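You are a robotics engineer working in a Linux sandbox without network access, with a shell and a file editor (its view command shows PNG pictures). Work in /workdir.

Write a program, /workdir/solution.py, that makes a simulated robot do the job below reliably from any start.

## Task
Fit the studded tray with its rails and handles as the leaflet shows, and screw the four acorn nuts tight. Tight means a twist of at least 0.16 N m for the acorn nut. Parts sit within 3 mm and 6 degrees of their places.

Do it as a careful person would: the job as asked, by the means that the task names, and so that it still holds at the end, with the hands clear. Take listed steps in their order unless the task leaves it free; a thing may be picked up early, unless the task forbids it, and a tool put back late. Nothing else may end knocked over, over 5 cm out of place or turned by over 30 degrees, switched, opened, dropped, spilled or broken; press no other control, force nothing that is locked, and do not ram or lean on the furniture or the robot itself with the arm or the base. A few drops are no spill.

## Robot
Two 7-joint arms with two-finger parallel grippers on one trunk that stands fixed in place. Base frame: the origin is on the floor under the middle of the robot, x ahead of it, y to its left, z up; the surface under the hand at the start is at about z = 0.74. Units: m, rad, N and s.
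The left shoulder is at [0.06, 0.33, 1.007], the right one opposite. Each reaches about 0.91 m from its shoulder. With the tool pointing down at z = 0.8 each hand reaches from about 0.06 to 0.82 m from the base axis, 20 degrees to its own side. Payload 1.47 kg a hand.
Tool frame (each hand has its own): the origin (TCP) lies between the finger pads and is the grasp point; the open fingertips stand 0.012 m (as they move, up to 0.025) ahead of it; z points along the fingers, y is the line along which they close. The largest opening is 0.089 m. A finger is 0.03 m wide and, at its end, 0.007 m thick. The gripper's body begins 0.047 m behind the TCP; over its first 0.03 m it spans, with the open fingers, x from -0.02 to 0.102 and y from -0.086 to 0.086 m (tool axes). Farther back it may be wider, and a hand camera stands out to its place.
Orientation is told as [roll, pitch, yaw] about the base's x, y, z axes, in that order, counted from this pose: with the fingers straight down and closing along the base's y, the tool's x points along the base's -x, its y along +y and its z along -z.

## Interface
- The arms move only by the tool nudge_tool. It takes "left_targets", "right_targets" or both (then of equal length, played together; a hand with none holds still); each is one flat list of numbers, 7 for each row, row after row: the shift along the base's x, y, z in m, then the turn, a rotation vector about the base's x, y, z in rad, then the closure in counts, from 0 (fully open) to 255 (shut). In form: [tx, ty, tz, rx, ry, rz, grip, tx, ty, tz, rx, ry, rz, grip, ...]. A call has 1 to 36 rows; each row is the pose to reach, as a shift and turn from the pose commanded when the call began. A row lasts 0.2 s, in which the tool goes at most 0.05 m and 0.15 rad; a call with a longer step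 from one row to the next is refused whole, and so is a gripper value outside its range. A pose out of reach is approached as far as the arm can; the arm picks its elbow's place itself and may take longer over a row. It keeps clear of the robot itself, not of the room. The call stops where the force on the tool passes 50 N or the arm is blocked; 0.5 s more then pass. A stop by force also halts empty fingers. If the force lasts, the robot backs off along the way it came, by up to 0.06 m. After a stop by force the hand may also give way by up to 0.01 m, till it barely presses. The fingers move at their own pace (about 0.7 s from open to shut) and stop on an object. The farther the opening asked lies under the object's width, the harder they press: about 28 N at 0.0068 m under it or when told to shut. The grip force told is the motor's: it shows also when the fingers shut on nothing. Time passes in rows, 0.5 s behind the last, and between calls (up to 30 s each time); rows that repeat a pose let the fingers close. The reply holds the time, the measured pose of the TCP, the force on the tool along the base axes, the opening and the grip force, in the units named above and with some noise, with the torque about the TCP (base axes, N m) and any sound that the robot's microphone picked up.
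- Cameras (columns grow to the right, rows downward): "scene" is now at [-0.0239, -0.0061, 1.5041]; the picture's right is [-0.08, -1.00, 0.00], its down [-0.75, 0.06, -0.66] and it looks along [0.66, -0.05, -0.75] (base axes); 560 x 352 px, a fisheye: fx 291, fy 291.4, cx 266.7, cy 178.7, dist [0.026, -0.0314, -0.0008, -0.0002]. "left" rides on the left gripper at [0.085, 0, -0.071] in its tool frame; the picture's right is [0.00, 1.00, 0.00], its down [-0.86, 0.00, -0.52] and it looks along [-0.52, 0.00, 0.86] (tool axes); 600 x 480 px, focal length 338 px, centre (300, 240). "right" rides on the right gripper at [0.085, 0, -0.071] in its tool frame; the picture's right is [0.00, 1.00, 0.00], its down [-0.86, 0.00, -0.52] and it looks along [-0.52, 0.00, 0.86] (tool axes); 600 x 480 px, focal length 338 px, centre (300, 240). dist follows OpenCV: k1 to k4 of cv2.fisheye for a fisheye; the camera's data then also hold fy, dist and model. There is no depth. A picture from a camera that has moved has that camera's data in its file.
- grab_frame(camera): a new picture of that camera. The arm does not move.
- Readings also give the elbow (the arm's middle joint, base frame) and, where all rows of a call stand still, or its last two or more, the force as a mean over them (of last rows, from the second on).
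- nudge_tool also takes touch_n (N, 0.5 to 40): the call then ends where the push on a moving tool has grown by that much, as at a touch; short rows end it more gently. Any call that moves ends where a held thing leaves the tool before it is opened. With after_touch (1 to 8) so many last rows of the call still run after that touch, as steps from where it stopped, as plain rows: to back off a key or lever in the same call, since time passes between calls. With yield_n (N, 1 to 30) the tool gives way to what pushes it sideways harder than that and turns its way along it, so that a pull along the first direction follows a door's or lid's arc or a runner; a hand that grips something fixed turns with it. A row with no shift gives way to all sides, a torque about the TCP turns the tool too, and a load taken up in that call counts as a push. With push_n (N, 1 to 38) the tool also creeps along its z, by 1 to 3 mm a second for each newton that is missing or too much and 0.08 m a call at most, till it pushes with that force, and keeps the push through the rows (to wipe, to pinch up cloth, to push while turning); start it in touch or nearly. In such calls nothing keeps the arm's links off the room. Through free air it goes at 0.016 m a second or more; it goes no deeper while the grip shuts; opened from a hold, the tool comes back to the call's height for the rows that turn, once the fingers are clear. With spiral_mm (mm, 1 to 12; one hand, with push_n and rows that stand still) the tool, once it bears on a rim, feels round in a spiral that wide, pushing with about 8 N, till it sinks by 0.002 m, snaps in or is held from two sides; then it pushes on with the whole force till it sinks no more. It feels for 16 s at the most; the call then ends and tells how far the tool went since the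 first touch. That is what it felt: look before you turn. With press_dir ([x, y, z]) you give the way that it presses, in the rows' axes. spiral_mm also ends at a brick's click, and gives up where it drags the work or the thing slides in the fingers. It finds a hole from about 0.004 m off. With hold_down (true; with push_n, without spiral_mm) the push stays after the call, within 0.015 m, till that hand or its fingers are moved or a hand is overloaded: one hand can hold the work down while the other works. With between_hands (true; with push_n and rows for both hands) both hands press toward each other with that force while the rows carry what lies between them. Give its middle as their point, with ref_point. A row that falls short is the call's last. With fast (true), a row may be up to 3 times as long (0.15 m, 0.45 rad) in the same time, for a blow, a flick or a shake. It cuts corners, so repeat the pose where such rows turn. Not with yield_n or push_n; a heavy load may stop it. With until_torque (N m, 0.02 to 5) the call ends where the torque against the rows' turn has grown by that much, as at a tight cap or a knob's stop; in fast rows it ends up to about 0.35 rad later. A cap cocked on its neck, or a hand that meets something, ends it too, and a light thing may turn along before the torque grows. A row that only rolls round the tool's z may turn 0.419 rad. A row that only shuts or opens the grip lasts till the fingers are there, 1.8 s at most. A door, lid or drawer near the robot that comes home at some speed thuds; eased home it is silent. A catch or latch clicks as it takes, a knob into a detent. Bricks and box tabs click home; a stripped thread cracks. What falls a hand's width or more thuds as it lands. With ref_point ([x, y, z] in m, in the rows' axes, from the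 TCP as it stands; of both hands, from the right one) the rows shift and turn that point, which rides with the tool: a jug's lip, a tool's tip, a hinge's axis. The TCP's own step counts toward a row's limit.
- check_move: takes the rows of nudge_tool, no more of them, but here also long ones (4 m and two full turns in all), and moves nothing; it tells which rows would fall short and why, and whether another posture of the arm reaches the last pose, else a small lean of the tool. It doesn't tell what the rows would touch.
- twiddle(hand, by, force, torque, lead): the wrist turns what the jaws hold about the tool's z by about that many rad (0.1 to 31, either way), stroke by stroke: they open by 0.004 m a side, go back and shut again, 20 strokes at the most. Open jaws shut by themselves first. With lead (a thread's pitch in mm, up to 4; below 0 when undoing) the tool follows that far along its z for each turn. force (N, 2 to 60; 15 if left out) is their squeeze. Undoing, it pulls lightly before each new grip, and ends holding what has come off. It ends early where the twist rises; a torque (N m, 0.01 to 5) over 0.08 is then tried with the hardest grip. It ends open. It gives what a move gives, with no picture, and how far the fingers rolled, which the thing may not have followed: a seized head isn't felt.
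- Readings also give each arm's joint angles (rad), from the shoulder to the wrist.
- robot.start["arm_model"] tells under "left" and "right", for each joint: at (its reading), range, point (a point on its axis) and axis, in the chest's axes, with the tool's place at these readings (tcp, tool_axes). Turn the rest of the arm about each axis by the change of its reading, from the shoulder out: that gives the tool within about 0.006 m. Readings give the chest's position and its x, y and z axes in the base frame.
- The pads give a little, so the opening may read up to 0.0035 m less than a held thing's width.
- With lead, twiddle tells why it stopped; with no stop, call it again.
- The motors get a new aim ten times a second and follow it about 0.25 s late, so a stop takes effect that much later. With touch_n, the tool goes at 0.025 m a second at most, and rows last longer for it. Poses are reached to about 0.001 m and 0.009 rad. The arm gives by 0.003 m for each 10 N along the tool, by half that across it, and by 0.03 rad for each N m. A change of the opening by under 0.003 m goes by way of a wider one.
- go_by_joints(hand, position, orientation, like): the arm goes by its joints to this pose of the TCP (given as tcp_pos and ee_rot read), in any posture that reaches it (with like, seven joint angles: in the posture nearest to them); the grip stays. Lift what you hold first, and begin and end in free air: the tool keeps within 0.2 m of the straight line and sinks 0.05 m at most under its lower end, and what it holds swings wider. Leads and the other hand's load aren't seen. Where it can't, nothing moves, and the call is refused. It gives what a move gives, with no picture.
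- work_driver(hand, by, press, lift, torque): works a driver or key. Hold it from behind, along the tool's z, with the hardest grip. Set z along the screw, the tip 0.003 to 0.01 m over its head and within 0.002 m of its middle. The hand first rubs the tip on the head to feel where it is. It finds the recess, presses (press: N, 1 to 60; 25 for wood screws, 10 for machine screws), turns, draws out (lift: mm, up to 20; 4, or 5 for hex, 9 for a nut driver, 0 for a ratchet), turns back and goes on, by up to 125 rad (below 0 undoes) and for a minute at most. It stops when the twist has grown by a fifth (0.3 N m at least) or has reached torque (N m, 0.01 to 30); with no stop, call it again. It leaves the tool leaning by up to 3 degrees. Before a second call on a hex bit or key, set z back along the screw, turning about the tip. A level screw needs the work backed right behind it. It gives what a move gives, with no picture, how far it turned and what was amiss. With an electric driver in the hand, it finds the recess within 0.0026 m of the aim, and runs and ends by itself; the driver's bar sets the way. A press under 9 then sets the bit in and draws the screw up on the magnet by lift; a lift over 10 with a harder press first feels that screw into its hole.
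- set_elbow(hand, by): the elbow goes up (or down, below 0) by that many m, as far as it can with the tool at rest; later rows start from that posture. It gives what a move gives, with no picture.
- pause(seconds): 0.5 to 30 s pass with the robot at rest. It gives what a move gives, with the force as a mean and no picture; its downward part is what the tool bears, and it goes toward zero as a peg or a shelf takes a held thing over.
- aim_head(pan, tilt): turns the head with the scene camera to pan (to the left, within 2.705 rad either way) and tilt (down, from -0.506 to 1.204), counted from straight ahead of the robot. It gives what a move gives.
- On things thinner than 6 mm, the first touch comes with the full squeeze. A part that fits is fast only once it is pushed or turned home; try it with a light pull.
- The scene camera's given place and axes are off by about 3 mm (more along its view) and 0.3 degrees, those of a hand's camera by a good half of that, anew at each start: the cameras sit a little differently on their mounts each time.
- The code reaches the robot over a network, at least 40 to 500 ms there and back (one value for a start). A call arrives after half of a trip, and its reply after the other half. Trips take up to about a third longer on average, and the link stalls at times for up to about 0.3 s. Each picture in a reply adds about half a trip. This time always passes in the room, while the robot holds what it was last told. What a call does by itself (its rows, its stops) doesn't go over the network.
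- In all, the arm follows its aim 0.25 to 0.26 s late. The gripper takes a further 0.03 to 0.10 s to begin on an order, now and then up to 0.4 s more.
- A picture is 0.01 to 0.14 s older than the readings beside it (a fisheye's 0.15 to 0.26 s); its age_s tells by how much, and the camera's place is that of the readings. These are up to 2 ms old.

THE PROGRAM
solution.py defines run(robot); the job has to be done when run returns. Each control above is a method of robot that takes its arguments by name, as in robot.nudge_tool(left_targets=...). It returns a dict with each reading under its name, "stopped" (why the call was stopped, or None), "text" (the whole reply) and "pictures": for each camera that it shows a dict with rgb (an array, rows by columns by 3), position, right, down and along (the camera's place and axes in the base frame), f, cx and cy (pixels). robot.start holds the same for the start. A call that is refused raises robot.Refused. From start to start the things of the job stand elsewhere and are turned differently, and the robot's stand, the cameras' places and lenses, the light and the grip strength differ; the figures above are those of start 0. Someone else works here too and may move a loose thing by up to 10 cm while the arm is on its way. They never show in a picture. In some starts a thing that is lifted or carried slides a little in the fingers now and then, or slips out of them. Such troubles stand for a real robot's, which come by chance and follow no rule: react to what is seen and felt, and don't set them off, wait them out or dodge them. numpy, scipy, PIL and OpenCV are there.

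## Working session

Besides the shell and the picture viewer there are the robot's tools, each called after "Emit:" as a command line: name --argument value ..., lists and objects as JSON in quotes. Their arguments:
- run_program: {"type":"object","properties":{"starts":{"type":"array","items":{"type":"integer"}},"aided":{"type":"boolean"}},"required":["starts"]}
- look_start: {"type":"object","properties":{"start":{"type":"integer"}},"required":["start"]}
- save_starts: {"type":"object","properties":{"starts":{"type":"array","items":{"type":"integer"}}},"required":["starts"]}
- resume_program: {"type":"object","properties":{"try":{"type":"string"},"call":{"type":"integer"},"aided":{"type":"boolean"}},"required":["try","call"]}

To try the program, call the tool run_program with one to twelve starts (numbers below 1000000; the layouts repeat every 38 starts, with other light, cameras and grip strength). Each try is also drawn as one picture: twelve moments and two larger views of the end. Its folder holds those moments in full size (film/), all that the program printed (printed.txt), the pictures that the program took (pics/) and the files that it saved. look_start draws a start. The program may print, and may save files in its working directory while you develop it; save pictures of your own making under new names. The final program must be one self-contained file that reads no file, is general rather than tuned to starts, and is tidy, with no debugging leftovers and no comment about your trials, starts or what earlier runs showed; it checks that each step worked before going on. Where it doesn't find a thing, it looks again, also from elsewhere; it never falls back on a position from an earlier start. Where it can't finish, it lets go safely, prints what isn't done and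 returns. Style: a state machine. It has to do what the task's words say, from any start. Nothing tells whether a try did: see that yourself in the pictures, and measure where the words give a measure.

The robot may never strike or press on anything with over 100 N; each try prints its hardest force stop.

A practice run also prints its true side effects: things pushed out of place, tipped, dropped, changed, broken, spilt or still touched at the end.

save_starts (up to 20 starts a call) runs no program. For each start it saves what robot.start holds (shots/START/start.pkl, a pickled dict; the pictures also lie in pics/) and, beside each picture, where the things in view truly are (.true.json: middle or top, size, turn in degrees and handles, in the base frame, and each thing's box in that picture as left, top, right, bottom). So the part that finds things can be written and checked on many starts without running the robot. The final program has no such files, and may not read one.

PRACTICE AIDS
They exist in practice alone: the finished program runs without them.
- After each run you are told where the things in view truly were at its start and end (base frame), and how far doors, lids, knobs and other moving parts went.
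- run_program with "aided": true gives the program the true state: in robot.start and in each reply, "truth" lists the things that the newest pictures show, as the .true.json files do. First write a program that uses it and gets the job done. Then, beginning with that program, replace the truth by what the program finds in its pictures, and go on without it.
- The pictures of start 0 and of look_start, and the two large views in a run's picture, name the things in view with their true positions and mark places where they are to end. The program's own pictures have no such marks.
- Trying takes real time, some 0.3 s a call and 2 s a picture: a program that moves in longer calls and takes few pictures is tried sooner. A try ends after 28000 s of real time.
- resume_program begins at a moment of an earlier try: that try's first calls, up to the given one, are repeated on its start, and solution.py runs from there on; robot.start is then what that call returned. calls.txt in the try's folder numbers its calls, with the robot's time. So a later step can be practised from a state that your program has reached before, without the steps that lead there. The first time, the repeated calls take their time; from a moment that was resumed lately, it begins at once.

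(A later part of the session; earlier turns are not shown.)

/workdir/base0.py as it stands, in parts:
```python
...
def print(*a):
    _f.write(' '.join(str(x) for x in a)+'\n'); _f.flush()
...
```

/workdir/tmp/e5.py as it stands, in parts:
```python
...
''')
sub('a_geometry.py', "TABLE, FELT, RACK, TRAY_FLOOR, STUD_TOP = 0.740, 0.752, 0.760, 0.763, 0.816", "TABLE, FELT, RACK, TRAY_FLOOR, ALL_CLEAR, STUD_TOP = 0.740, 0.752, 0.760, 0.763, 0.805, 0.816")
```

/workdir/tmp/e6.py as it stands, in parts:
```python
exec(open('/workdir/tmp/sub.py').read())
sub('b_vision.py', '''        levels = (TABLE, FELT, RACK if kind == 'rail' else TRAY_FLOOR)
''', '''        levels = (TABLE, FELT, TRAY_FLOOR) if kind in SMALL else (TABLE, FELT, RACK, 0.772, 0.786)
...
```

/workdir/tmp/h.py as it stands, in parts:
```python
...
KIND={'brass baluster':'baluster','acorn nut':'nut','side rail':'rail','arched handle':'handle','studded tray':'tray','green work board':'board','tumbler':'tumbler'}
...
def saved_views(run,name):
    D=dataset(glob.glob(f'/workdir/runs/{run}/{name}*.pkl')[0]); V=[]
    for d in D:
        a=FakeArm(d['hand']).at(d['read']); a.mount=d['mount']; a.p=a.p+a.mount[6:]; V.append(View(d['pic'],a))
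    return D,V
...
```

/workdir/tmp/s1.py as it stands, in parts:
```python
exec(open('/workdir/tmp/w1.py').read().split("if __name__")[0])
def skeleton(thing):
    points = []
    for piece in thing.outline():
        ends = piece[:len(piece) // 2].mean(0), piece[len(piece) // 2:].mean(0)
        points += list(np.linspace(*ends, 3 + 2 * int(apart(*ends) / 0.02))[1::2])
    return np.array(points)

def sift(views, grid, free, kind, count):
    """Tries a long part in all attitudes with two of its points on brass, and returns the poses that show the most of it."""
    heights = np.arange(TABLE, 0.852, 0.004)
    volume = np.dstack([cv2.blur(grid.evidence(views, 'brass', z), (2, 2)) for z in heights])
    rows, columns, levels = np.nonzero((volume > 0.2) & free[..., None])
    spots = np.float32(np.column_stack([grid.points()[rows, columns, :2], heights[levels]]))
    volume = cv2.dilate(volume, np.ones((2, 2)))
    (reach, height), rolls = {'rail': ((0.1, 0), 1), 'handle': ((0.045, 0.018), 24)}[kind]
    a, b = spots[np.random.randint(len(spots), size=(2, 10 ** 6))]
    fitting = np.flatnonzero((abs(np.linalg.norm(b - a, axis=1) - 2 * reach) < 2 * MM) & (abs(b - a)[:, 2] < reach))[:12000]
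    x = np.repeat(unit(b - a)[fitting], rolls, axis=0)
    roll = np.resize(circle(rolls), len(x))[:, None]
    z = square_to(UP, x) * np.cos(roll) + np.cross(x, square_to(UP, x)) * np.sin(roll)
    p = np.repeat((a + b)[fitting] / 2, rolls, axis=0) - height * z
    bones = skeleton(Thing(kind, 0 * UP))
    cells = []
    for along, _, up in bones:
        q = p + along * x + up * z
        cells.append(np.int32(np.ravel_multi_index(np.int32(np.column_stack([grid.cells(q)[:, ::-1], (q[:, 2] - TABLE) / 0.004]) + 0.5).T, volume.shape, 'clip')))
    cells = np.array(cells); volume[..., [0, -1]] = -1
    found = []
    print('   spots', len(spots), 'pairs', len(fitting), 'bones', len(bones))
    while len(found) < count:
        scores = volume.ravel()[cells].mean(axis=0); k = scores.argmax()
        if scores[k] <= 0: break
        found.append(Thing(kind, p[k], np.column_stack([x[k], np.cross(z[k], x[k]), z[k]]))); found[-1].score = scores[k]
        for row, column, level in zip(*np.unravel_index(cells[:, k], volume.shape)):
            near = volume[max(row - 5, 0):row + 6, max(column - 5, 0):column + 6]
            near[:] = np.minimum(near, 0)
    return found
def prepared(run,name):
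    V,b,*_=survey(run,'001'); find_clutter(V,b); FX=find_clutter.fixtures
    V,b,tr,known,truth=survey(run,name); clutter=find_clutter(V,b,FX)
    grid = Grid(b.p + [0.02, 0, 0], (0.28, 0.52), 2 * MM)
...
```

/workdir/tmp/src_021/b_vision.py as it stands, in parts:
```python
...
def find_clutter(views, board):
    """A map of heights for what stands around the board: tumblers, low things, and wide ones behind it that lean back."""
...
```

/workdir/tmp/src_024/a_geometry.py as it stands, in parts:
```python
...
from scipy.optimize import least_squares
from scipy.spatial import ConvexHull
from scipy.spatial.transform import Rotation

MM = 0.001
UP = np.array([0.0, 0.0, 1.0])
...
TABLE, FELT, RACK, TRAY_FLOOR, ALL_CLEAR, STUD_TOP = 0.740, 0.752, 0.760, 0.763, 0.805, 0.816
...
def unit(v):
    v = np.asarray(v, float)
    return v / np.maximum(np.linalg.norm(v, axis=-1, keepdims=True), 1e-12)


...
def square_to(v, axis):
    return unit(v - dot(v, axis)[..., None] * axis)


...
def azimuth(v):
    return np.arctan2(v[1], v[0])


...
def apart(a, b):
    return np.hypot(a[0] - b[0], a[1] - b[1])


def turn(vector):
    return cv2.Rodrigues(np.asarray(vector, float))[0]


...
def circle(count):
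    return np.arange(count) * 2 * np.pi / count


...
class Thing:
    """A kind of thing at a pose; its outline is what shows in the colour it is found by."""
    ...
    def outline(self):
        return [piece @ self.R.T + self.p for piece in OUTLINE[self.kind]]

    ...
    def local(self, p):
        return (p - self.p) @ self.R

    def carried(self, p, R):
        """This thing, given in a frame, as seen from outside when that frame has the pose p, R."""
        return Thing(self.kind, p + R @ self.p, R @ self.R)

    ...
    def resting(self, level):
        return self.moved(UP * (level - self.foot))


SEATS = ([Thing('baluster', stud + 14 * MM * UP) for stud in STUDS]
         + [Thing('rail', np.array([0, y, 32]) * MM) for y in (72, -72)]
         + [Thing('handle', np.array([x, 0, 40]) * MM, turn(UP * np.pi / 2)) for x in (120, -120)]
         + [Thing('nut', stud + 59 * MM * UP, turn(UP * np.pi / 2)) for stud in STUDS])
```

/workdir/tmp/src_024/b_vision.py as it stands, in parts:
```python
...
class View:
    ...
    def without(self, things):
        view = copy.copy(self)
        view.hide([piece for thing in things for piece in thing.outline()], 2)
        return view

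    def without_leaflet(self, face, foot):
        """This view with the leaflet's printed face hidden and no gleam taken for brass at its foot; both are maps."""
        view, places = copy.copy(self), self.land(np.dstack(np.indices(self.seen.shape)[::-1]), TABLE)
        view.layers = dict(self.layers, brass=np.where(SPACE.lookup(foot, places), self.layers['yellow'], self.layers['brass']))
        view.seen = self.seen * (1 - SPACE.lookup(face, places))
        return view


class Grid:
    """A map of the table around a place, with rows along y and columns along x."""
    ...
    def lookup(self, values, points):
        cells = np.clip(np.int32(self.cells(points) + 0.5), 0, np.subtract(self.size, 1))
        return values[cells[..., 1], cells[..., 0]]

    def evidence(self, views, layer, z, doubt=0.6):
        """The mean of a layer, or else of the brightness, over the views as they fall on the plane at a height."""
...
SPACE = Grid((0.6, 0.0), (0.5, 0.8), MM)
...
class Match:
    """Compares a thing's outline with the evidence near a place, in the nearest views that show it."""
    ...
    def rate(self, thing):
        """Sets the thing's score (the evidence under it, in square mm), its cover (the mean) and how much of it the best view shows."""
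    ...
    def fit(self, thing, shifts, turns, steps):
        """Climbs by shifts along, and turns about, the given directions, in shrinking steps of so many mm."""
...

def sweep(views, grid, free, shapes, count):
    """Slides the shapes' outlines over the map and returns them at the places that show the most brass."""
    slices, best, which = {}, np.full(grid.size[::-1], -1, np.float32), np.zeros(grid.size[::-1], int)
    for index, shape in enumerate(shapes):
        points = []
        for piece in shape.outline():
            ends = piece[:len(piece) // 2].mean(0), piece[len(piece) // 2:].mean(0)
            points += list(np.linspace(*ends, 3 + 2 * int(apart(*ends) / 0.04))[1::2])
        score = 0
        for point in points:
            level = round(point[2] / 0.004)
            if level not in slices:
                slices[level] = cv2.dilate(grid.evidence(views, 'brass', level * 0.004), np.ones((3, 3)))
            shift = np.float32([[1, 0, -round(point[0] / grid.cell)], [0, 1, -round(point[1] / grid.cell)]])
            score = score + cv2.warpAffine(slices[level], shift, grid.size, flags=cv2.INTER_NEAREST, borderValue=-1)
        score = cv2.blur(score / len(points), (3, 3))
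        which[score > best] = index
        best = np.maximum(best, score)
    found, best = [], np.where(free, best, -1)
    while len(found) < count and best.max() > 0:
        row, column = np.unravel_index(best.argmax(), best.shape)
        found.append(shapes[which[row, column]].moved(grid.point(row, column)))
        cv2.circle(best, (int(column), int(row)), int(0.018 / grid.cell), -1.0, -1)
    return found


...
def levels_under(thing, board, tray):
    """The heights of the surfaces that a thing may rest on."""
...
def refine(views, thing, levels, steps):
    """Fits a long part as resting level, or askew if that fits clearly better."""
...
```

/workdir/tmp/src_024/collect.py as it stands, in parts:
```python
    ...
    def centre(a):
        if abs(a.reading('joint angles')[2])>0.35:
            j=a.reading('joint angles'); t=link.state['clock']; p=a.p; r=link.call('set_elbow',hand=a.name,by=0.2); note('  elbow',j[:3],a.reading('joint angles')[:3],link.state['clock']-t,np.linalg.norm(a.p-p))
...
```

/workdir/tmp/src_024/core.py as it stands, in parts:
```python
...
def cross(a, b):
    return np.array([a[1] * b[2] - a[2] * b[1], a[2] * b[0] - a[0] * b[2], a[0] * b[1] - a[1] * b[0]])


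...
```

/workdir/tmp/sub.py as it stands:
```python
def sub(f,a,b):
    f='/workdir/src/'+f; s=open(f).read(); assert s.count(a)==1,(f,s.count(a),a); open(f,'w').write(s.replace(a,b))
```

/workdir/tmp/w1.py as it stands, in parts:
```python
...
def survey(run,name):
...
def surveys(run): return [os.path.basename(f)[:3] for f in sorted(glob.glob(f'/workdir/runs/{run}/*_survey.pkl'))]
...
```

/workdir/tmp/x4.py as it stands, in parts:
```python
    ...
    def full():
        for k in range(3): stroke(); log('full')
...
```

```bash
cd /workdir; export OMP_NUM_THREADS=1; python - <<'E'
exec(open('/workdir/tmp/sub.py').read())
sub('b_vision.py','''def sweep(views, grid, free, shapes, count):
    """Slides the shapes' outlines over the map and returns them at the places that show the most brass."""
    slices, best, which = {}, np.full(grid.size[::-1], -1, np.float32), np.zeros(grid.size[::-1], int)
    for index, shape in enumerate(shapes):
        points = []
        for piece in shape.outline():
            ends = piece[:len(piece) // 2].mean(0), piece[len(piece) // 2:].mean(0)
            points += list(np.linspace(*ends, 3 + 2 * int(apart(*ends) / 0.04))[1::2])
        score = 0
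''','''def skeleton(thing):
    """Points along the middle lines of a thing's pieces."""
    ends = [np.mean(np.split(piece, 2), axis=1) for piece in thing.outline()]
    return np.vstack([np.linspace(a, b, 3 + 2 * int(apart(a, b) / 0.02))[1::2] for a, b in ends])


def sift(views, grid, free, kind, count):
    """Lays a long part in all attitudes across pairs of brass spots, and returns the poses that show the most brass."""
    heights = np.arange(TABLE - 0.004, 0.86, 0.004)
    brass = np.dstack([grid.evidence(views, 'brass', z) for z in heights])
    brass[..., [0, -1]] = -1
    smooth, brass = cv2.GaussianBlur(brass, (0, 0), 1), cv2.dilate(brass, np.ones((2, 2)))
    rows, columns, levels = np.nonzero((smooth > 0.05) & (smooth == cv2.dilate(smooth, np.ones((3, 3)))) & free[..., None])
    spots = np.float32(np.column_stack([grid.points()[rows, columns, :2], heights[levels]]))
    span, height, rolls = (0.2, 0, 1) if kind == 'rail' else (0.09, 0.018, 24)
    pairs = np.column_stack(np.nonzero(np.triu(abs(cdist(spots, spots) - span) < 3 * MM)))
    a, b = np.repeat(spots[np.random.permutation(pairs)[:12000].T], rolls, axis=1)
    x, roll = unit(b - a), np.resize(circle(rolls), len(a))[:, None]
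    z = square_to(UP, x) * np.cos(roll) + np.cross(x, square_to(UP, x)) * np.sin(roll)
    p, cells, found = (a + b) / 2 - height * z, [], []
    note('   spots', len(spots), len(pairs))  #DEV
    for along, _, up in skeleton(Thing(kind, 0 * UP)):
        points = p + along * x + up * z
        indices = np.column_stack([grid.cells(points)[:, ::-1], (points[:, 2] - heights[0]) / 0.004])
        cells.append(np.ravel_multi_index(np.int32(indices.T + 0.5), brass.shape, 'clip'))
    while len(found) < count:
        scores = sum(brass.ravel()[bone] for bone in cells) * (abs(x[:, 2]) < 0.6)
        if not np.any(scores > 0):
            break
        k = scores.argmax()
        found.append(Thing(kind, p[k], np.column_stack([x[k], np.cross(z[k], x[k]), z[k]])))
        for row, column, _ in (np.unravel_index(bone[k], brass.shape) for bone in cells):
            brass[max(row - 5, 0):row + 6, max(column - 5, 0):column + 6] = -0.2
    return found


def sweep(views, grid, free, shapes, count):
    """Slides the shapes' outlines over the map and returns them at the places that show the most brass."""
    slices, best, which = {}, np.full(grid.size[::-1], -1, np.float32), np.zeros(grid.size[::-1], int)
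    for index, shape in enumerate(shapes):
        points, score = skeleton(shape), 0
''')
sub('a_geometry.py','from scipy.spatial import ConvexHull\n','from scipy.spatial import ConvexHull\nfrom scipy.spatial.distance import cdist\n')
E
cat > tmp/s2.py <<'E'
exec(open('/workdir/tmp/w1.py').read().split("if __name__")[0])
INFO=[]
def note(*a): INFO.append(a)
FXS={}
def prepared(run,name):
    if run not in FXS: V,b,*_=survey(run,surveys(run)[0]); find_clutter(V,b); FXS[run]=find_clutter.fixtures
    V,b,tr,known,truth=survey(run,name); clutter=find_clutter(V,b,FXS[run])
    grid = Grid(b.p + [0.02, 0, 0], (0.28, 0.52), 2 * MM)
    free = (SPACE.lookup(clutter, grid.points()) < FELT) & (b.local(grid.points())[..., 0] > -0.24)
    face, foot = (cv2.dilate(np.uint8(clutter > 0.83), np.ones((81, reach))) for reach in (45, 91))
    views = [view.without(known + [Thing('lip', tr.p, tr.R)]).without_leaflet(face, foot) for view in V]
    return views,grid,free,b,tr,known,truth
def near(f,truth):
    T=[t for t in truth if KIND.get(t['name'])==f.kind]; t=min(T,key=lambda t:np.linalg.norm(centre(f)-t['centre']))
    return (centre(f)-t['centre'])*1000,t
if __name__=='__main__':
  for run in sys.argv[1:]:
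    run,_,only=run.partition(':')
    for name in surveys(run):
        if only and name not in only.split(','): continue
        views,grid,free,b,tr,known,truth=prepared(run,name); found=[]
        for kind,count in (('rail',3),('handle',5)):
            if sum(k.kind==kind for k in known)==2: continue
            t0=time.time(); G=sift(views,grid,free,kind,count); dt=time.time()-t0; hits=0
            for n,g in enumerate(G):
                if sum(k.kind==kind for k in known+found)==2: break
                f=refine(views,g,levels_under(g,b,tr),(3,1.5,0.7)); barrel=Thing('barrel',f.p,f.R); bc=Match(views,barrel,0.01).rate(barrel).cover
                e,t=near(f,truth); ok=np.linalg.norm(e)<8 and not any(np.linalg.norm(centre(k)-t['centre'])<0.008 for k in known+found if k.kind==kind)
                print(run,name,kind,n,'TRUE' if ok else 'false','cover %.2f sight %.2f score %.0f barrel %.2f'%(f.cover,f.in_sight,f.score,bc),'err %.1f %.1f %.1f'%tuple(e),'tilt %.0f / %.0f'%(np.degrees(f.tilt),t['tilt']),INFO[-1][1:],'%.1fs'%dt,flush=True)
                if ok: found.append(f); views=[v.without([f]) for v in views]
            if sum(k.kind==kind for k in known+found)<2: print(run,name,kind,'MISSED',[(t['centre'],t['tilt']) for t in truth if KIND.get(t['name'])==kind],flush=True)
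E
(python tmp/s2.py 024_start29:001,067 024_start33:001,056 024_start37:001,063 > tmp/o1.txt 2>&1 & python tmp/s2.py 024_start52:001,065 024_start58:001,036 024_start44:001,024 > tmp/o2.txt 2>&1; wait); cat tmp/o1.txt tmp/o2.txt | cut -c5-
```

```text
start29 001 rail 0 TRUE cover 0.73 sight 1.00 score 23009 barrel -0.61 err 0.8 -0.0 0.0 tilt 0 / 0 (972, 5264) 2.9s
start29 001 rail 1 TRUE cover 0.73 sight 1.00 score 15643 barrel -0.98 err 0.4 0.4 0.0 tilt 0 / 0 (972, 5264) 2.9s
start29 001 handle 0 TRUE cover 0.48 sight 1.00 score 4899 barrel 0.60 err 0.2 0.0 0.0 tilt 0 / 0 (310, 492) 2.3s
start29 001 handle 1 TRUE cover 0.44 sight 1.00 score 4628 barrel 0.56 err 0.2 -0.3 0.0 tilt 0 / 0 (310, 492) 2.3s
start29 067 handle 0 TRUE cover 0.54 sight 0.95 score 2819 barrel 0.97 err 0.3 0.2 -1.8 tilt 156 / 157 (308, 399) 2.8s
start33 001 rail 0 TRUE cover 0.75 sight 1.00 score 19624 barrel -0.50 err -0.1 -0.8 0.0 tilt 0 / 0 (1190, 9433) 2.0s
start33 001 rail 1 TRUE cover 0.76 sight 1.00 score 20593 barrel -0.97 err -0.2 -0.6 0.0 tilt 0 / 0 (1190, 9433) 2.0s
start33 001 handle 0 TRUE cover 0.50 sight 1.00 score 4398 barrel 0.76 err -0.3 -0.5 0.0 tilt 0 / 0 (390, 301) 3.3s
start33 001 handle 1 TRUE cover 0.46 sight 1.00 score 4555 barrel 0.64 err -0.3 -0.5 0.0 tilt 0 / 0 (390, 301) 3.3s
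start33 056 handle 0 TRUE cover 0.47 sight 0.55 score 2778 barrel 0.95 err -0.6 -0.3 0.2 tilt 0 / 0 (182, 129) 2.1s
start37 001 rail 0 TRUE cover 0.73 sight 1.00 score 21192 barrel -0.63 err 1.5 0.3 0.0 tilt 0 / 0 (1086, 7092) 2.2s
start37 001 rail 1 TRUE cover 0.75 sight 1.00 score 17118 barrel -0.98 err 0.9 1.0 0.0 tilt 0 / 0 (1086, 7092) 2.2s
start37 001 handle 0 TRUE cover 0.56 sight 1.00 score 7139 barrel 0.64 err 1.0 0.5 0.0 tilt 0 / 0 (422, 743) 2.7s
start37 001 handle 1 TRUE cover 0.31 sight 1.00 score 3294 barrel 0.70 err 1.2 0.4 0.0 tilt 0 / 0 (422, 743) 2.7s
start37 063 handle 0 TRUE cover 0.17 sight 0.47 score 544 barrel 0.92 err 7.2 2.0 -0.7 tilt 9 / 117 (300, 471) 2.1s
start52 001 rail 0 TRUE cover 0.78 sight 1.00 score 17491 barrel -0.53 err 0.1 1.4 0.0 tilt 0 / 0 (1203, 9844) 3.0s
start52 001 rail 1 TRUE cover 0.82 sight 1.00 score 18599 barrel -0.98 err -0.1 0.2 0.0 tilt 0 / 0 (1203, 9844) 3.0s
start52 001 handle 0 TRUE cover 0.56 sight 1.00 score 4990 barrel 0.67 err -0.3 0.5 0.0 tilt 0 / 0 (399, 603) 2.4s
start52 001 handle 1 TRUE cover 0.34 sight 1.00 score 3377 barrel 0.61 err -0.4 0.9 0.0 tilt 0 / 0 (399, 603) 2.4s
start52 065 handle 0 TRUE cover 0.48 sight 1.00 score 2970 barrel 0.95 err 0.2 -0.5 -0.6 tilt 109 / 114 (442, 900) 2.2s
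start58 001 rail 0 TRUE cover 0.74 sight 1.00 score 16380 barrel -0.57 err 0.2 1.1 0.0 tilt 0 / 0 (1297, 7563) 2.6s
start58 001 rail 1 TRUE cover 0.74 sight 1.00 score 13669 barrel -0.98 err 0.2 0.1 0.0 tilt 0 / 0 (1297, 7563) 2.6s
start58 001 handle 0 TRUE cover 0.44 sight 1.00 score 4307 barrel 0.55 err -0.9 1.6 0.0 tilt 0 / 0 (386, 583) 2.4s
start58 001 handle 1 TRUE cover 0.31 sight 1.00 score 2996 barrel 0.58 err -0.3 0.6 0.0 tilt 0 / 0 (386, 583) 2.4s
start58 036 rail 0 TRUE cover 0.61 sight 1.00 score 17444 barrel -0.14 err -0.1 -0.8 -3.3 tilt 3 / 9 (655, 3210) 2.3s
start58 036 rail 1 TRUE cover 0.56 sight 1.00 score 14869 barrel -0.21 err 0.3 0.5 -0.4 tilt 10 / 10 (655, 3210) 2.3s
start58 036 handle 0 TRUE cover 0.51 sight 1.00 score 3914 barrel 0.57 err -0.8 1.1 0.0 tilt 0 / 0 (274, 396) 2.1s
start58 036 handle 1 TRUE cover 0.43 sight 1.00 score 3797 barrel 0.57 err -0.7 0.2 0.0 tilt 0 / 0 (274, 396) 2.1s
start44 001 rail 0 TRUE cover 0.76 sight 1.00 score 24822 barrel -0.77 err 0.2 -1.7 0.0 tilt 0 / 0 (1107, 7339) 2.8s
start44 001 rail 1 TRUE cover 0.75 sight 1.00 score 20584 barrel -0.51 err -0.1 -1.5 0.0 tilt 0 / 0 (1107, 7339) 2.8s
start44 001 handle 0 TRUE cover 0.46 sight 1.00 score 4384 barrel 0.67 err 0.1 -0.6 1.0 tilt 0 / 0 (333, 647) 2.2s
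start44 001 handle 1 TRUE cover 0.38 sight 1.00 score 3480 barrel 0.58 err -0.1 -1.0 0.0 tilt 0 / 0 (333, 647) 2.2s
start44 024 rail 0 TRUE cover 0.74 sight 1.00 score 21130 barrel 0.12 err 1.4 -1.6 -0.5 tilt 6 / 8 (639, 2528) 2.1s
start44 024 rail 1 TRUE cover 0.31 sight 1.00 score 8550 barrel 0.65 err 2.4 -0.9 0.0 tilt 0 / 0 (639, 2528) 2.1s
start44 024 handle 0 TRUE cover 0.41 sight 1.00 score 3603 barrel 0.56 err 0.8 -1.2 0.0 tilt 0 / 0 (384, 486) 2.5s
start44 024 handle 1 TRUE cover 0.47 sight 1.00 score 4410 barrel 0.64 err 0.3 -0.4 1.0 tilt 0 / 0 (384, 486) 2.5s
```

```bash
cd /workdir; export OMP_NUM_THREADS=1; python - <<'E'
exec(open('/workdir/tmp/sub.py').read())
sub('b_vision.py','''    rows, columns, levels = np.nonzero((smooth > 0.05) & (smooth == cv2.dilate(smooth, np.ones((3, 3)))) & free[..., None])
    spots = np.float32(np.column_stack([grid.points()[rows, columns, :2], heights[levels]]))
''','''    ridges = smooth == np.minimum(*(cv2.dilate(smooth, np.ones(size)) for size in ((1, 3), (3, 1))))
    rows, columns, levels = np.nonzero(ridges & (smooth > 0.05) & free[..., None])
    spots = np.random.permutation(np.column_stack([grid.points()[rows, columns, :2], heights[levels]]))[:1500]
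''')
sub('b_vision.py',"note('   spots', len(spots), len(pairs))","note('   spots', len(rows), len(pairs))")
sub('b_vision.py',"max(column - 5, 0):column + 6] = -0.2","max(column - 5, 0):column + 6] *= 0.1")
E
ls -d runs/02[0-4]_* | xargs -n1 basename > tmp/allruns.txt; for r in $(cat tmp/allruns.txt); do ls runs/$r | grep -c survey; done | paste -sd+ | bc
(python tmp/s2.py $(sed -n '1~2p' tmp/allruns.txt) > tmp/o1.txt 2>&1 & python tmp/s2.py $(sed -n '2~2p' tmp/allruns.txt) > tmp/o2.txt 2>&1; wait)
```

```text
Still running in the background as job /tmp/bash_jobs.1000/f66bba2266b0 (pid 21073).bash: bc: command not found
```

```bash
cd /workdir; cat tmp/o1.txt tmp/o2.txt | grep -c TRUE; tail -qn1 tmp/o1.txt tmp/o2.txt; cat tmp/o1.txt tmp/o2.txt | grep -e false -e MISSED -e Error | cut -c1-170 | head -40; grep -B3 -A3 'board is not' runs/024_start35/log.txt | head -40
```

```text
471
024_start37 053 handle 0 TRUE cover 0.37 sight 1.00 score 3560 barrel 0.67 err 1.0 0.6 0.0 tilt 0 / 0 (2737, 15240) 2.4s
TypeError: 'NoneType' object is not subscriptable
021_start44 001 rail 1 false cover 0.64 sight 1.00 score 20866 barrel -0.70 err 1.7 -0.2 -8.8 tilt 2 / 0 (13511, 11309) 3.4s
021_start44 001 rail 2 false cover 0.43 sight 0.49 score 170 barrel 0.00 err 88.8 141.4 -13.6 tilt 90 / 0 (13511, 11309) 3.4s
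021_start44 001 rail MISSED [([0.737, 0.047, 0.764], 0), ([0.781, 0.047, 0.764], 0)]
021_start44 001 handle 0 false cover 0.55 sight 1.00 score 5804 barrel 0.16 err 189.6 -195.2 -9.5 tilt 20 / 0 (9141, 23319) 3.3s
021_start44 001 handle 1 false cover 0.62 sight 1.00 score 6186 barrel 0.27 err 188.3 202.9 -2.1 tilt 27 / 0 (9141, 23319) 3.3s
021_start44 001 handle 2 false cover 0.43 sight 1.00 score 4686 barrel 0.51 err 182.4 -142.5 0.9 tilt 142 / 0 (9141, 23319) 3.3s
021_start44 001 handle 3 false cover 0.25 sight 1.00 score 1798 barrel 0.44 err 181.3 -176.0 6.5 tilt 135 / 0 (9141, 23319) 3.3s
021_start44 001 handle 4 false cover 0.40 sight 1.00 score 2759 barrel 0.29 err 166.6 -188.5 41.8 tilt 49 / 0 (9141, 23319) 3.3s
021_start44 001 handle MISSED [([0.589, 0.237, 0.777], 0), ([0.586, -0.192, 0.776], 0)]
021_start44 002 handle 1 false cover 0.24 sight 1.00 score 425 barrel 0.83 err 339.7 301.7 28.2 tilt 72 / 0 (5349, 9122) 2.5s
021_start44 002 handle 2 false cover 0.00 sight 0.00 score 0 barrel 0.93 err 293.4 232.6 -28.9 tilt 92 / 0 (5349, 9122) 2.5s
021_start44 002 handle 3 false cover 0.00 sight 0.00 score 0 barrel 0.74 err 295.8 236.7 -28.9 tilt 92 / 0 (5349, 9122) 2.5s
024_start27 020 handle 0 false cover 0.65 sight 1.00 score 6482 barrel 0.23 err 34.4 261.9 -7.8 tilt 25 / 1 (5975, 11682) 3.9s
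024_start27 020 handle 2 false cover 0.62 sight 1.00 score 6428 barrel 0.26 err 108.3 -194.4 -5.2 tilt 26 / 0 (5975, 11682) 3.9s
024_start29 020 handle 0 false cover 0.71 sight 1.00 score 5877 barrel 0.37 err 186.7 -145.3 -4.0 tilt 29 / 0 (6737, 14991) 4.6s
024_start29 020 handle 1 false cover 0.65 sight 1.00 score 5234 barrel 0.23 err 189.1 178.2 -6.1 tilt 27 / 0 (6737, 14991) 4.6s
024_start29 020 handle 3 false cover 0.70 sight 1.00 score 4864 barrel 0.08 err 187.6 144.8 0.9 tilt 20 / 0 (6737, 14991) 4.6s
024_start29 040 handle 0 false cover 0.55 sight 1.00 score 4867 barrel 0.83 err -12.0 170.2 -20.0 tilt 162 / 0 (5955, 13181) 4.2s
024_start29 040 handle 1 false cover 0.59 sight 1.00 score 5063 barrel 0.91 err -15.1 -128.2 -23.3 tilt 162 / 0 (5955, 13181) 4.2s
024_start29 068 handle 0 false cover 0.47 sight 0.98 score 694 barrel 0.41 err 281.5 -286.9 14.0 tilt 144 / 157 (3111, 8880) 3.2s
024_start34 033 handle 1 false cover 0.68 sight 1.00 score 4795 barrel 0.17 err 91.0 -239.0 -29.3 tilt 165 / 0 (5750, 11404) 2.7s
024_start37 025 rail 1 false cover 0.00 sight 0.00 score 0 barrel -0.98 err -2.1 0.9 4.7 tilt 90 / 0 (9588, 17501) 2.0s
024_start37 035 handle 1 false cover 0.41 sight 0.68 score 2023 barrel 0.36 err 28.3 -72.1 -23.8 tilt 146 / 0 (5544, 20209) 5.7s
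021_start52 033 handle 1 false cover 0.38 sight 0.78 score 555 barrel 0.67 err 285.9 -9.2 19.3 tilt 45 / 0 (3755, 4359) 2.8s
021_start74 018 rail 0 false cover 0.70 sight 1.00 score 13969 barrel -0.22 err 0.1 18.9 0.0 tilt 0 / 0 (11522, 9007) 3.0s
021_start74 018 rail 2 false cover 0.00 sight 0.00 score 0 barrel -0.93 err 0.5 0.8 0.0 tilt 0 / 0 (11522, 9007) 3.0s
021_start74 018 rail MISSED [([0.733, -0.02, 0.764], 0), ([0.777, -0.02, 0.764], 0)]
021_start74 018 handle 0 false cover 0.64 sight 1.00 score 4561 barrel 0.17 err 95.8 192.8 -28.1 tilt 168 / 0 (7184, 13485) 3.7s
021_start74 018 handle 1 false cover 0.52 sight 1.00 score 5288 barrel 0.27 err 128.9 -169.5 -26.0 tilt 159 / 0 (7184, 13485) 3.7s
023_start44 001 rail 0 false cover 0.67 sight 1.00 score 22430 barrel -0.69 err 2.6 -0.1 -8.7 tilt 1 / 0 (13651, 12471) 3.4s
023_start44 001 rail 2 false cover 0.24 sight 0.36 score 71 barrel -0.59 err 87.4 140.2 -15.3 tilt 90 / 0 (13651, 12471) 3.4s
023_start44 001 rail MISSED [([0.737, 0.047, 0.764], 0), ([0.781, 0.047, 0.764], 0)]
023_start44 001 handle 0 false cover 0.57 sight 1.00 score 5620 barrel 0.22 err 187.9 -187.2 -8.1 tilt 24 / 0 (9150, 22215) 3.2s
023_start44 001 handle 1 false cover 0.65 sight 1.00 score 6618 barrel 0.33 err 189.7 202.6 -3.2 tilt 26 / 0 (9150, 22215) 3.2s
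023_start44 001 handle 2 false cover 0.56 sight 1.00 score 6405 barrel 0.05 err 185.0 -142.6 -0.3 tilt 23 / 0 (9150, 22215) 3.2s
023_start44 001 handle 4 false cover 0.36 sight 1.00 score 2652 barrel 0.40 err 171.1 199.3 37.7 tilt 45 / 0 (9150, 22215) 3.2s
023_start44 001 handle MISSED [([0.589, 0.237, 0.777], 0), ([0.586, -0.192, 0.776], 0)]
023_start44 002 handle 1 false cover 0.34 sight 0.89 score 360 barrel 0.48 err 279.0 23.1 10.9 tilt 149 / 0 (5372, 8850) 3.9s
023_start44 002 handle 2 false cover 0.00 sight 0.00 score 0 barrel 0.65 err 325.8 212.2 -28.8 tilt 92 / 0 (5372, 8850) 3.9s
023_start44 002 handle 3 false cover 0.42 sight 1.00 score 458 barrel 0.91 err 300.3 312.3 49.4 tilt 65 / 0 (5372, 8850) 3.9s
== choose 562.9000 right
== survey 562.9000 right
  board 0.1455 [0.472 0.081 0.752]
!!!! survey the board is not in sight
== recover 569.4000 right
== choose 573.1000 right
== survey 573.1000 right
--
== choose 1614.1000 left
== survey 1614.1000 left
  board 0.1406 [0.472 0.084 0.752]
!!!! survey the board is not in sight
== recover 1620.3000 left
== choose 1624.2000 left
== survey 1624.2000 left
--
== choose 3226.1000 left
== survey 3226.1000 left
  board 0.1470 [0.472 0.083 0.752]
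!!!! survey the board is not in sight
== recover 3233.3000 left
== choose 3237.2000 left
== survey 3237.2000 left
```

```bash
cd /workdir; cat tmp/o1.txt tmp/o2.txt | grep TRUE | awk '{d=$(NF-5)-$(NF-3); if(d<0)d=-d; e=180-$(NF-5)-$(NF-3); if(e<0)e=-e; if ($3=="rail" && e<d) d=e; if (d>5 || $7<0.3 || $11<2200 || ($3=="rail" && $7<0.5) || $17>2.5 || $17<-2.5) print}' | cut -c1-125; tail -5 tmp/o2.txt | cut -c1-150; ls runs/024_start35/pics | grep scene | head -5; grep '  board' runs/02[34]*/log.txt | awk '{print $3}' | sort -n | head -12 | tr '\n' ' '
```

```text
021_start44 002 handle 0 TRUE cover 0.29 sight 1.00 score 2824 barrel 0.59 err 0.9 -0.2 1.0 tilt 0 / 0 (5349, 9122) 2.5s
021_start44 002 handle 4 TRUE cover 0.28 sight 1.00 score 2500 barrel 0.57 err 2.8 0.3 -3.0 tilt 1 / 0 (5349, 9122) 2.5s
021_start58 001 handle 1 TRUE cover 0.28 sight 1.00 score 2771 barrel 0.58 err 0.0 0.1 0.0 tilt 0 / 0 (4275, 9565) 3.9s
021_start58 020 rail 0 TRUE cover 0.37 sight 1.00 score 10907 barrel -0.43 err 1.0 -1.5 0.0 tilt 0 / 90 (8485, 11648) 3.5s
021_start58 036 rail 0 TRUE cover 0.60 sight 1.00 score 9293 barrel -0.99 err 1.1 1.3 -3.8 tilt 90 / 90 (4685, 9959) 3.5s
024_start27 038 rail 0 TRUE cover 0.85 sight 1.00 score 24541 barrel -0.99 err 0.3 -1.6 -0.8 tilt 90 / 5 (4720, 11590) 3.7s
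024_start29 034 rail 0 TRUE cover 0.47 sight 1.00 score 13482 barrel 0.92 err 0.4 0.5 0.0 tilt 0 / 0 (4661, 21845) 3.9s
024_start34 020 rail 1 TRUE cover 0.85 sight 0.85 score 11776 barrel -0.98 err 1.0 -2.1 0.6 tilt 90 / 6 (8626, 10480) 2.2s
024_start37 025 handle 1 TRUE cover 0.25 sight 1.00 score 2646 barrel 0.63 err 1.1 1.0 0.0 tilt 0 / 0 (2580, 18238) 2.7s
024_start37 062 handle 1 TRUE cover 0.49 sight 0.64 score 1419 barrel 0.87 err 1.8 0.5 -1.2 tilt 119 / 117 (3962, 9619) 2.9s
023_start44 001 handle 3 TRUE cover 0.34 sight 1.00 score 3101 barrel 0.58 err -0.6 1.4 -3.3 tilt 0 / 0 (9150, 22215) 3.2s
023_start44 025 rail 1 TRUE cover 0.37 sight 1.00 score 6269 barrel -0.42 err -1.8 -1.4 6.9 tilt 90 / 47 (6668, 7305) 3.0s
023_start44 026 rail 2 TRUE cover 0.34 sight 1.00 score 6256 barrel -0.38 err -1.0 -0.6 5.7 tilt 90 / 47 (8217, 9226) 2.7s
023_start44 026 handle 0 TRUE cover 0.22 sight 1.00 score 2088 barrel 0.66 err 0.5 -0.7 1.0 tilt 0 / 0 (3986, 9710) 4.2s
023_start44 026 handle 2 TRUE cover 0.29 sight 1.00 score 2519 barrel 0.54 err 3.3 -0.8 -3.8 tilt 1 / 0 (3986, 9710) 4.2s
023_start44 027 rail 0 TRUE cover 0.25 sight 1.00 score 8096 barrel -0.96 err -0.3 4.0 -0.3 tilt 90 / 47 (6623, 7616) 3.6s
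023_start44 028 rail 0 TRUE cover 0.35 sight 1.00 score 5838 barrel -0.99 err 1.8 0.9 -0.3 tilt 90 / 47 (7536, 7199) 3.8s
023_start44 028 handle 0 TRUE cover 0.34 sight 1.00 score 3046 barrel 0.50 err 1.6 0.7 -5.1 tilt 0 / 0 (5180, 8844) 4.4s
023_start44 029 rail 0 TRUE cover 0.24 sight 1.00 score 5833 barrel -0.96 err -0.2 1.3 -0.3 tilt 90 / 47 (7278, 8422) 3.5s
023_start44 030 rail 0 TRUE cover 0.31 sight 1.00 score 10257 barrel -0.55 err 1.0 2.6 -5.0 tilt 0 / 47 (6696, 9302) 3.8s
023_start44 030 handle 1 TRUE cover 0.22 sight 1.00 score 2407 barrel 0.51 err 0.2 1.3 -3.1 tilt 0 / 0 (4719, 8567) 4.2s
023_start44 031 rail 0 TRUE cover 0.41 sight 1.00 score 8527 barrel -0.98 err 1.3 -0.9 -0.3 tilt 90 / 47 (8652, 5941) 3.6s
023_start44 031 handle 2 TRUE cover 0.18 sight 1.00 score 2183 barrel 0.50 err 1.7 -0.5 -2.9 tilt 1 / 0 (4452, 8822) 3.9s
023_start44 032 rail 0 TRUE cover 0.28 sight 1.00 score 7702 barrel -0.96 err -0.1 2.0 -0.3 tilt 90 / 47 (6830, 7189) 3.8s
023_start44 032 handle 4 TRUE cover 0.28 sight 1.00 score 2482 barrel 0.53 err 2.1 0.0 -4.5 tilt 2 / 0 (4256, 9207) 4.3s
023_start44 033 rail 0 TRUE cover 0.23 sight 1.00 score 4467 barrel -0.66 err 5.1 0.0 -5.0 tilt 0 / 47 (6791, 8797) 3.7s
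023_start44 033 handle 4 TRUE cover 0.24 sight 1.00 score 2188 barrel 0.50 err 2.0 0.1 -3.0 tilt 1 / 0 (5085, 9256) 4.0s
023_start44 034 rail 0 TRUE cover 0.32 sight 1.00 score 6576 barrel -0.64 err 5.1 -0.5 -4.3 tilt 3 / 47 (7278, 9888) 3.4s
023_start44 034 handle 0 TRUE cover 0.33 sight 1.00 score 2663 barrel 0.48 err 3.0 0.2 -4.5 tilt 0 / 0 (4081, 8332) 4.1s
023_start44 035 rail 0 TRUE cover 0.34 sight 1.00 score 10529 barrel -0.69 err -0.6 0.8 -5.0 tilt 0 / 47 (5979, 10986) 3.9s
023_start44 036 rail 0 TRUE cover 0.50 sight 1.00 score 13385 barrel -0.99 err -3.2 0.5 6.5 tilt 90 / 47 (6541, 7352) 4.0s
023_start44 036 handle 0 TRUE cover 0.32 sight 1.00 score 2623 barrel 0.50 err 0.8 0.6 -5.2 tilt 1 / 0 (4128, 9481) 4.6s
023_start44 037 rail 0 TRUE cover 0.42 sight 1.00 score 6469 barrel -0.30 err 2.7 -0.6 -0.3 tilt 90 / 47 (7766, 7613) 3.8s
023_start44 037 handle 0 TRUE cover 0.27 sight 1.00 score 2408 barrel 0.61 err 1.1 -0.8 1.0 tilt 0 / 0 (4686, 9531) 4.3s
023_start44 038 rail 0 TRUE cover 0.28 sight 1.00 score 7840 barrel -0.38 err 0.3 2.2 -0.3 tilt 90 / 47 (7376, 6708) 3.7s
    if run not in FXS: V,b,*_=survey(run,surveys(run)[0]); find_clutter(V,b); FXS[run]=find_clutter.fixtures
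                              ~~~~~~^^^^^^^^^^^^^^^^^^^^^
  File "<string>", line 7, in survey
  File "<string>", line 7, in <lambda>
TypeError: 'NoneType' object is not subscriptable
000_scene.json
000_scene.png
008_scene.json
008_scene.png
1017_scene.json
0.1406 0.1455 0.1470 0.1524 0.1542 0.1560 0.1593 0.1597 0.1633 0.1646 0.1655 0.1668 
```

```bash
cd /workdir; export OMP_NUM_THREADS=1; cat > tmp/s3.py <<'E'
# rails in inspect views: the scores of the hypotheses
exec(open('/workdir/tmp/w1.py').read().split("if __name__")[0])
for run in sys.argv[1:]:
    S,H=pk(f'/workdir/runs/{run}/states.pkl'); T=lambda t:Thing(*t[:3]); last=None
    for f in sorted(glob.glob(f'/workdir/runs/{run}/*_inspect.pkl')):
        D=pk(f)
        if not D or D[0]['part'][0]!='rail': continue
        part=Thing(*D[0]['part']); t=min((t for d in D for t in d['truth'] if t['name']=='side rail'),key=lambda t:np.linalg.norm(part.p-t['centre']))
        if abs(t['centre'][2]-0.764)<0.0006 and t['tilt']<1 and np.random.rand()>0.15: continue
        if last is not None and np.linalg.norm(last-part.p)<0.003: continue
        last=part.p
        D,V=saved_views(run,os.path.basename(f)[:3]); s=[x for x in S if x['clock']<=D[0]['read']['clock']][-1]
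        b,tr=T(s['board']),T(s['tray']); L=sorted(map(T,s['loose']),key=lambda l:np.linalg.norm(l.p-part.p)+(l.kind!='rail'))[1:]+[SEATS[k].carried(tr.p,tr.R) for k in s['filled']]
        V=[v.without(L) for v in V]; m=Match(V,part,0.015,8); along=unit(part.R[:,0]*[1,1,0]); across=np.cross(UP,along); steps=(1.5,0.7,0.3)
        fr=[across,m.ray,along],[UP,across]; out=[]; x=part.R[:,0]; z=square_to(UP,x); R0=np.column_stack([x,np.cross(z,x),z])
        for tilt in (0,90):
            R=turn(UP*azimuth(x))@turn(np.radians([tilt,0,0]))
            out.append(max((m.fit(Thing('rail',part.p,R).resting(z),[across,along],[UP],steps) for z in levels_under(part,b,tr)),key=lambda f:f.score))
        for tilt in (0,90,30,60,-30,-60): out.append(m.fit(Thing('rail',part.p,R0@turn(np.radians([tilt,0,0]))),*fr,steps))
        print(run,os.path.basename(f)[:3],'true %3.0f z %.3f'%(t['tilt'],t['centre'][2]),'| cover %.2f'%out[2].cover,' '.join('%.2f'%(o.score/out[2].score) for o in out),'| dz',' '.join('%.1f'%((o.p[2]-t['centre'][2])*1000) for o in out[2:4]),'pitch %.0f'%np.degrees(out[2].tilt),flush=True)
E
(python tmp/s3.py $(grep -v 023_start58 tmp/allruns.txt | sed -n '1~2p' ) > tmp/o1.txt 2>&1 & python tmp/s3.py $(grep -v 023_start58 tmp/allruns.txt| sed -n '2~2p') > tmp/o2.txt 2>&1; wait); echo "level flat, level side, askew flat, side, 30, 60, -30, -60";  cat tmp/o1.txt tmp/o2.txt | sed 's/_start/ /' | sort -k5,5n -k7,7n | awk '$5>0 || ++n%3==0'
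```

```text
level flat, level side, askew flat, side, 30, 60, -30, -60
024 52 018 rail 0 TRUE cover 0.77 sight 1.00 score 20201 barrel -0.02 err 0.4 0.2 0.0 tilt 0 / 0 (9692, 12828) 3.2s
024 52 030 rail 0 TRUE cover 0.73 sight 1.00 score 23702 barrel -0.65 err 0.3 0.4 0.0 tilt 0 / 0 (7714, 14390) 2.4s
021 44 027 true   0 z 0.756 | cover 0.67 1.00 0.80 1.00 1.05 1.05 0.94 1.03 0.96 | dz 0.0 -0.8 pitch 0
021 57 024 true   0 z 0.756 | cover 0.78 0.99 0.79 1.00 1.00 1.02 0.95 1.01 0.92 | dz 0.4 0.0 pitch 0
021 74 028 true   0 z 0.756 | cover 0.78 1.00 0.78 1.00 1.01 1.00 0.92 1.01 0.94 | dz -0.7 -0.3 pitch 0
023 74 028 true   0 z 0.756 | cover 0.77 1.00 0.83 1.00 1.01 1.01 0.93 1.01 0.94 | dz 0.0 0.7 pitch 0
024 52 028 true   0 z 0.756 | cover 0.74 0.99 0.86 1.00 1.02 0.98 0.98 1.00 0.97 | dz -1.4 -0.9 pitch 0
020 0 022 true   0 z 0.764 | cover 0.86 1.00 0.80 1.00 0.89 0.99 0.96 1.00 0.96 | dz -0.5 0.0 pitch 0
021 48 022 true   0 z 0.764 | cover 0.81 1.00 0.85 1.00 0.95 0.99 0.94 0.99 0.95 | dz 0.3 1.5 pitch 0
021 57 022 true   0 z 0.764 | cover 0.80 1.00 0.83 1.00 0.91 0.97 0.91 0.96 0.99 | dz 0.7 0.7 pitch 0
021 64 023 true   0 z 0.764 | cover 0.82 0.99 0.84 1.00 0.95 0.98 0.98 0.98 0.92 | dz -1.4 -0.3 pitch 0
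023 11 022 true   0 z 0.764 | cover 0.82 0.99 0.84 1.00 0.95 0.97 1.00 0.98 0.88 | dz -0.8 -0.8 pitch 0
023 44 019 true   0 z 0.764 | cover 0.84 0.99 0.80 1.00 0.90 0.99 0.94 0.99 0.96 | dz -1.2 -0.8 pitch 0
024 27 018 true   0 z 0.764 | cover 0.86 0.99 0.81 1.00 0.91 0.97 0.98 0.98 0.87 | dz -1.1 0.0 pitch 0
024 37 033 true   0 z 0.764 | cover 0.83 0.99 0.81 1.00 0.93 0.97 0.92 0.97 0.96 | dz -0.4 0.6 pitch 0
024 33 028 true   0 z 0.767 | cover 0.59 0.99 0.81 1.00 1.03 0.96 0.89 0.95 0.88 | dz -0.7 -0.7 pitch 0
024 37 026 true   0 z 0.767 | cover 0.79 1.00 0.88 1.00 0.96 1.01 0.95 0.99 0.92 | dz 0.0 -0.7 pitch 0
024 37 044 true   0 z 0.767 | cover 0.84 1.00 0.86 1.00 0.90 0.98 0.92 0.99 0.99 | dz 0.0 0.0 pitch 0
024 52 002 handle 1 TRUE cover 0.43 sight 1.00 score 4258 barrel 0.65 err -0.1 0.8 0.0 tilt 0 / 0 (4077, 5166) 4.5s
024 52 018 handle 1 TRUE cover 0.44 sight 1.00 score 4702 barrel 0.67 err -0.0 0.6 0.0 tilt 0 / 0 (2601, 3607) 4.3s
024 52 018 rail 1 TRUE cover 0.75 sight 1.00 score 18723 barrel -0.39 err 0.0 0.5 0.0 tilt 0 / 0 (9692, 12828) 3.2s
024 52 027 handle 1 TRUE cover 0.46 sight 1.00 score 5159 barrel 0.69 err -0.4 0.8 0.0 tilt 0 / 0 (3206, 4420) 3.8s
024 52 027 rail 1 false cover 0.00 sight 0.00 score 0 barrel -0.97 err 0.7 0.8 0.0 tilt 0 / 0 (9299, 12866) 3.0s
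024 52 030 rail 1 TRUE cover 0.60 sight 1.00 score 17168 barrel -0.30 err 0.7 0.3 0.0 tilt 0 / 0 (7714, 14390) 2.4s
024 34 039 true   1 z 0.765 | cover 0.79 0.76 0.86 1.00 0.96 1.00 1.00 1.01 0.94 | dz 0.1 0.7 pitch 1
024 29 026 true   1 z 0.770 | cover 0.75 1.00 0.91 1.00 0.92 0.98 0.97 0.96 0.95 | dz -1.9 -1.5 pitch 1
024 52 027 rail 2 TRUE cover 0.54 sight 1.00 score 14319 barrel -0.07 err -0.4 0.5 0.0 tilt 0 / 0 (9299, 12866) 3.0s
024 34 028 true   2 z 0.761 | cover 0.78 0.89 0.69 1.00 1.03 1.01 0.95 1.02 0.91 | dz -0.6 0.1 pitch 2
024 34 031 true   2 z 0.761 | cover 0.75 0.89 0.68 1.00 1.04 1.00 0.94 1.00 0.95 | dz 0.0 -0.2 pitch 2
024 34 036 true   2 z 0.761 | cover 0.75 0.90 0.70 1.00 1.05 1.02 0.99 1.01 0.93 | dz -0.7 0.4 pitch 2
024 34 024 true   2 z 0.766 | cover 0.80 0.71 0.84 1.00 0.97 0.98 0.91 0.97 1.00 | dz -1.3 -0.1 pitch 1
024 27 036 true   5 z 0.763 | cover 0.76 0.81 0.87 1.00 1.01 0.98 0.94 0.99 0.99 | dz -0.2 0.5 pitch 5
024 44 025 true   8 z 0.770 | cover 0.74 0.48 0.59 1.00 1.06 1.04 0.94 1.03 0.97 | dz 0.6 0.6 pitch 8
024 44 051 true   8 z 0.770 | cover 0.74 0.66 0.78 1.00 1.05 1.03 0.94 1.01 0.97 | dz -0.8 -0.5 pitch 7
024 52 041 true 140 z 0.764 | cover 0.64 0.78 0.94 1.00 1.01 1.06 1.07 1.07 0.97 | dz -2.3 -1.3 pitch 2
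024 27 023 true 180 z 0.756 | cover 0.80 0.99 0.78 1.00 1.03 1.02 0.96 1.02 0.92 | dz -1.8 -0.9 pitch 0
024 35 038 true 180 z 0.756 | cover 0.78 1.00 0.79 1.00 1.01 1.00 0.94 1.01 0.92 | dz -0.3 -0.1 pitch 0
024 52 038 true 180 z 0.756 | cover 0.76 1.00 0.96 1.00 1.04 1.00 0.97 0.97 0.98 | dz -0.7 0.4 pitch 0
024 27 026 true 180 z 0.767 | cover 0.82 0.99 0.80 1.00 0.97 0.98 0.93 0.99 0.90 | dz -1.0 -0.7 pitch 0
024 52 048 true 180 z 0.767 | cover 0.60 0.99 0.90 1.00 1.07 1.03 1.00 1.00 0.92 | dz -0.3 -0.3 pitch 0
```

```bash
cd /workdir; python - <<'E'
from PIL import Image; import glob, numpy as np
F=sorted(glob.glob('runs/024_start35/pics/*_scene.png'),key=lambda f:int(f.split('/')[-1].split('_')[0]))[1:5]
I=[np.array(Image.open(f).convert('RGB')) for f in F]
Image.fromarray(np.vstack([np.hstack(I[:2]),np.hstack(I[2:4])])).save('tmp/v.png')
E
grep '  board' runs/024_start35/log.txt | head -4;  for r in 024_start29 023_start44 024_start37; do grep '  board' runs/$r/log.txt | awk '{printf "%s ",$2}'; echo; done; grep '  board' runs/02[34]*/log.txt | awk '$3<0.4{print $1}' | sort | uniq -c
```

```text
  board 0.2032 [0.468 0.083 0.752]
  board 0.1742 [0.469 0.087 0.752]
  board 0.1455 [0.472 0.081 0.752]
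  board 0.1803 [0.467 0.084 0.752]
0.6119 0.6241 0.6053 0.6219 0.6338 0.6171 0.6268 0.6325 0.6166 0.6358 0.6440 0.6323 0.6336 0.6601 0.6438 0.6524 
0.6189 0.6160 0.6508 0.6526 0.6507 0.6563 0.6520 0.6568 0.6540 0.6592 0.6556 0.6535 0.6512 0.6507 0.6554 0.6536 0.6565 
0.5778 0.5858 0.5847 0.6009 0.6029 0.6203 0.6171 0.6137 0.6159 0.6280 0.6258 0.6430 0.6368 0.6387 0.6430 0.6378 
     25 runs/024_start35/log.txt:
```

```bash
cd /workdir; pkill -f s2.py; cat runs/02[0-4]*/log.txt | awk '/^  seen/{k=$2} /^  plan/{s=$0; sub(/.*lean \[/,"",s); sub(/\].*/,"",s); split(s,a," "); roll=a[2]; if(roll<0)roll=-roll; seat=($0 ~ /seat None/)?"rest":"seat"} /^  gripped/ && k=="rail"{printf "%s %.2f %.1f\n", seat, roll, $2*1000}' | sort | uniq -c | awk '{k=$2" "$3; v[k]=v[k]" "$4"x"$1} END{for(k in v) print k":"v[k]}' | sort
```

```text
rest 0.35: 11.8x1 12.2x1 12.5x1 12.8x1 13.2x1 13.8x1 14.0x2
rest 0.45: 12.5x1 12.7x1 12.8x2 12.9x3 13.0x2 13.3x1 13.9x1 14.2x1 14.5x1 14.6x1
rest 1.57: 11.7x1 11.8x3 11.9x6 12.0x5 12.1x1 12.2x4 12.4x1 13.8x1 13.9x1
seat 0.00: 11.6x2 11.7x3 11.8x13 11.9x19 12.0x30 12.1x27 12.2x9 12.3x4 13.7x1
```

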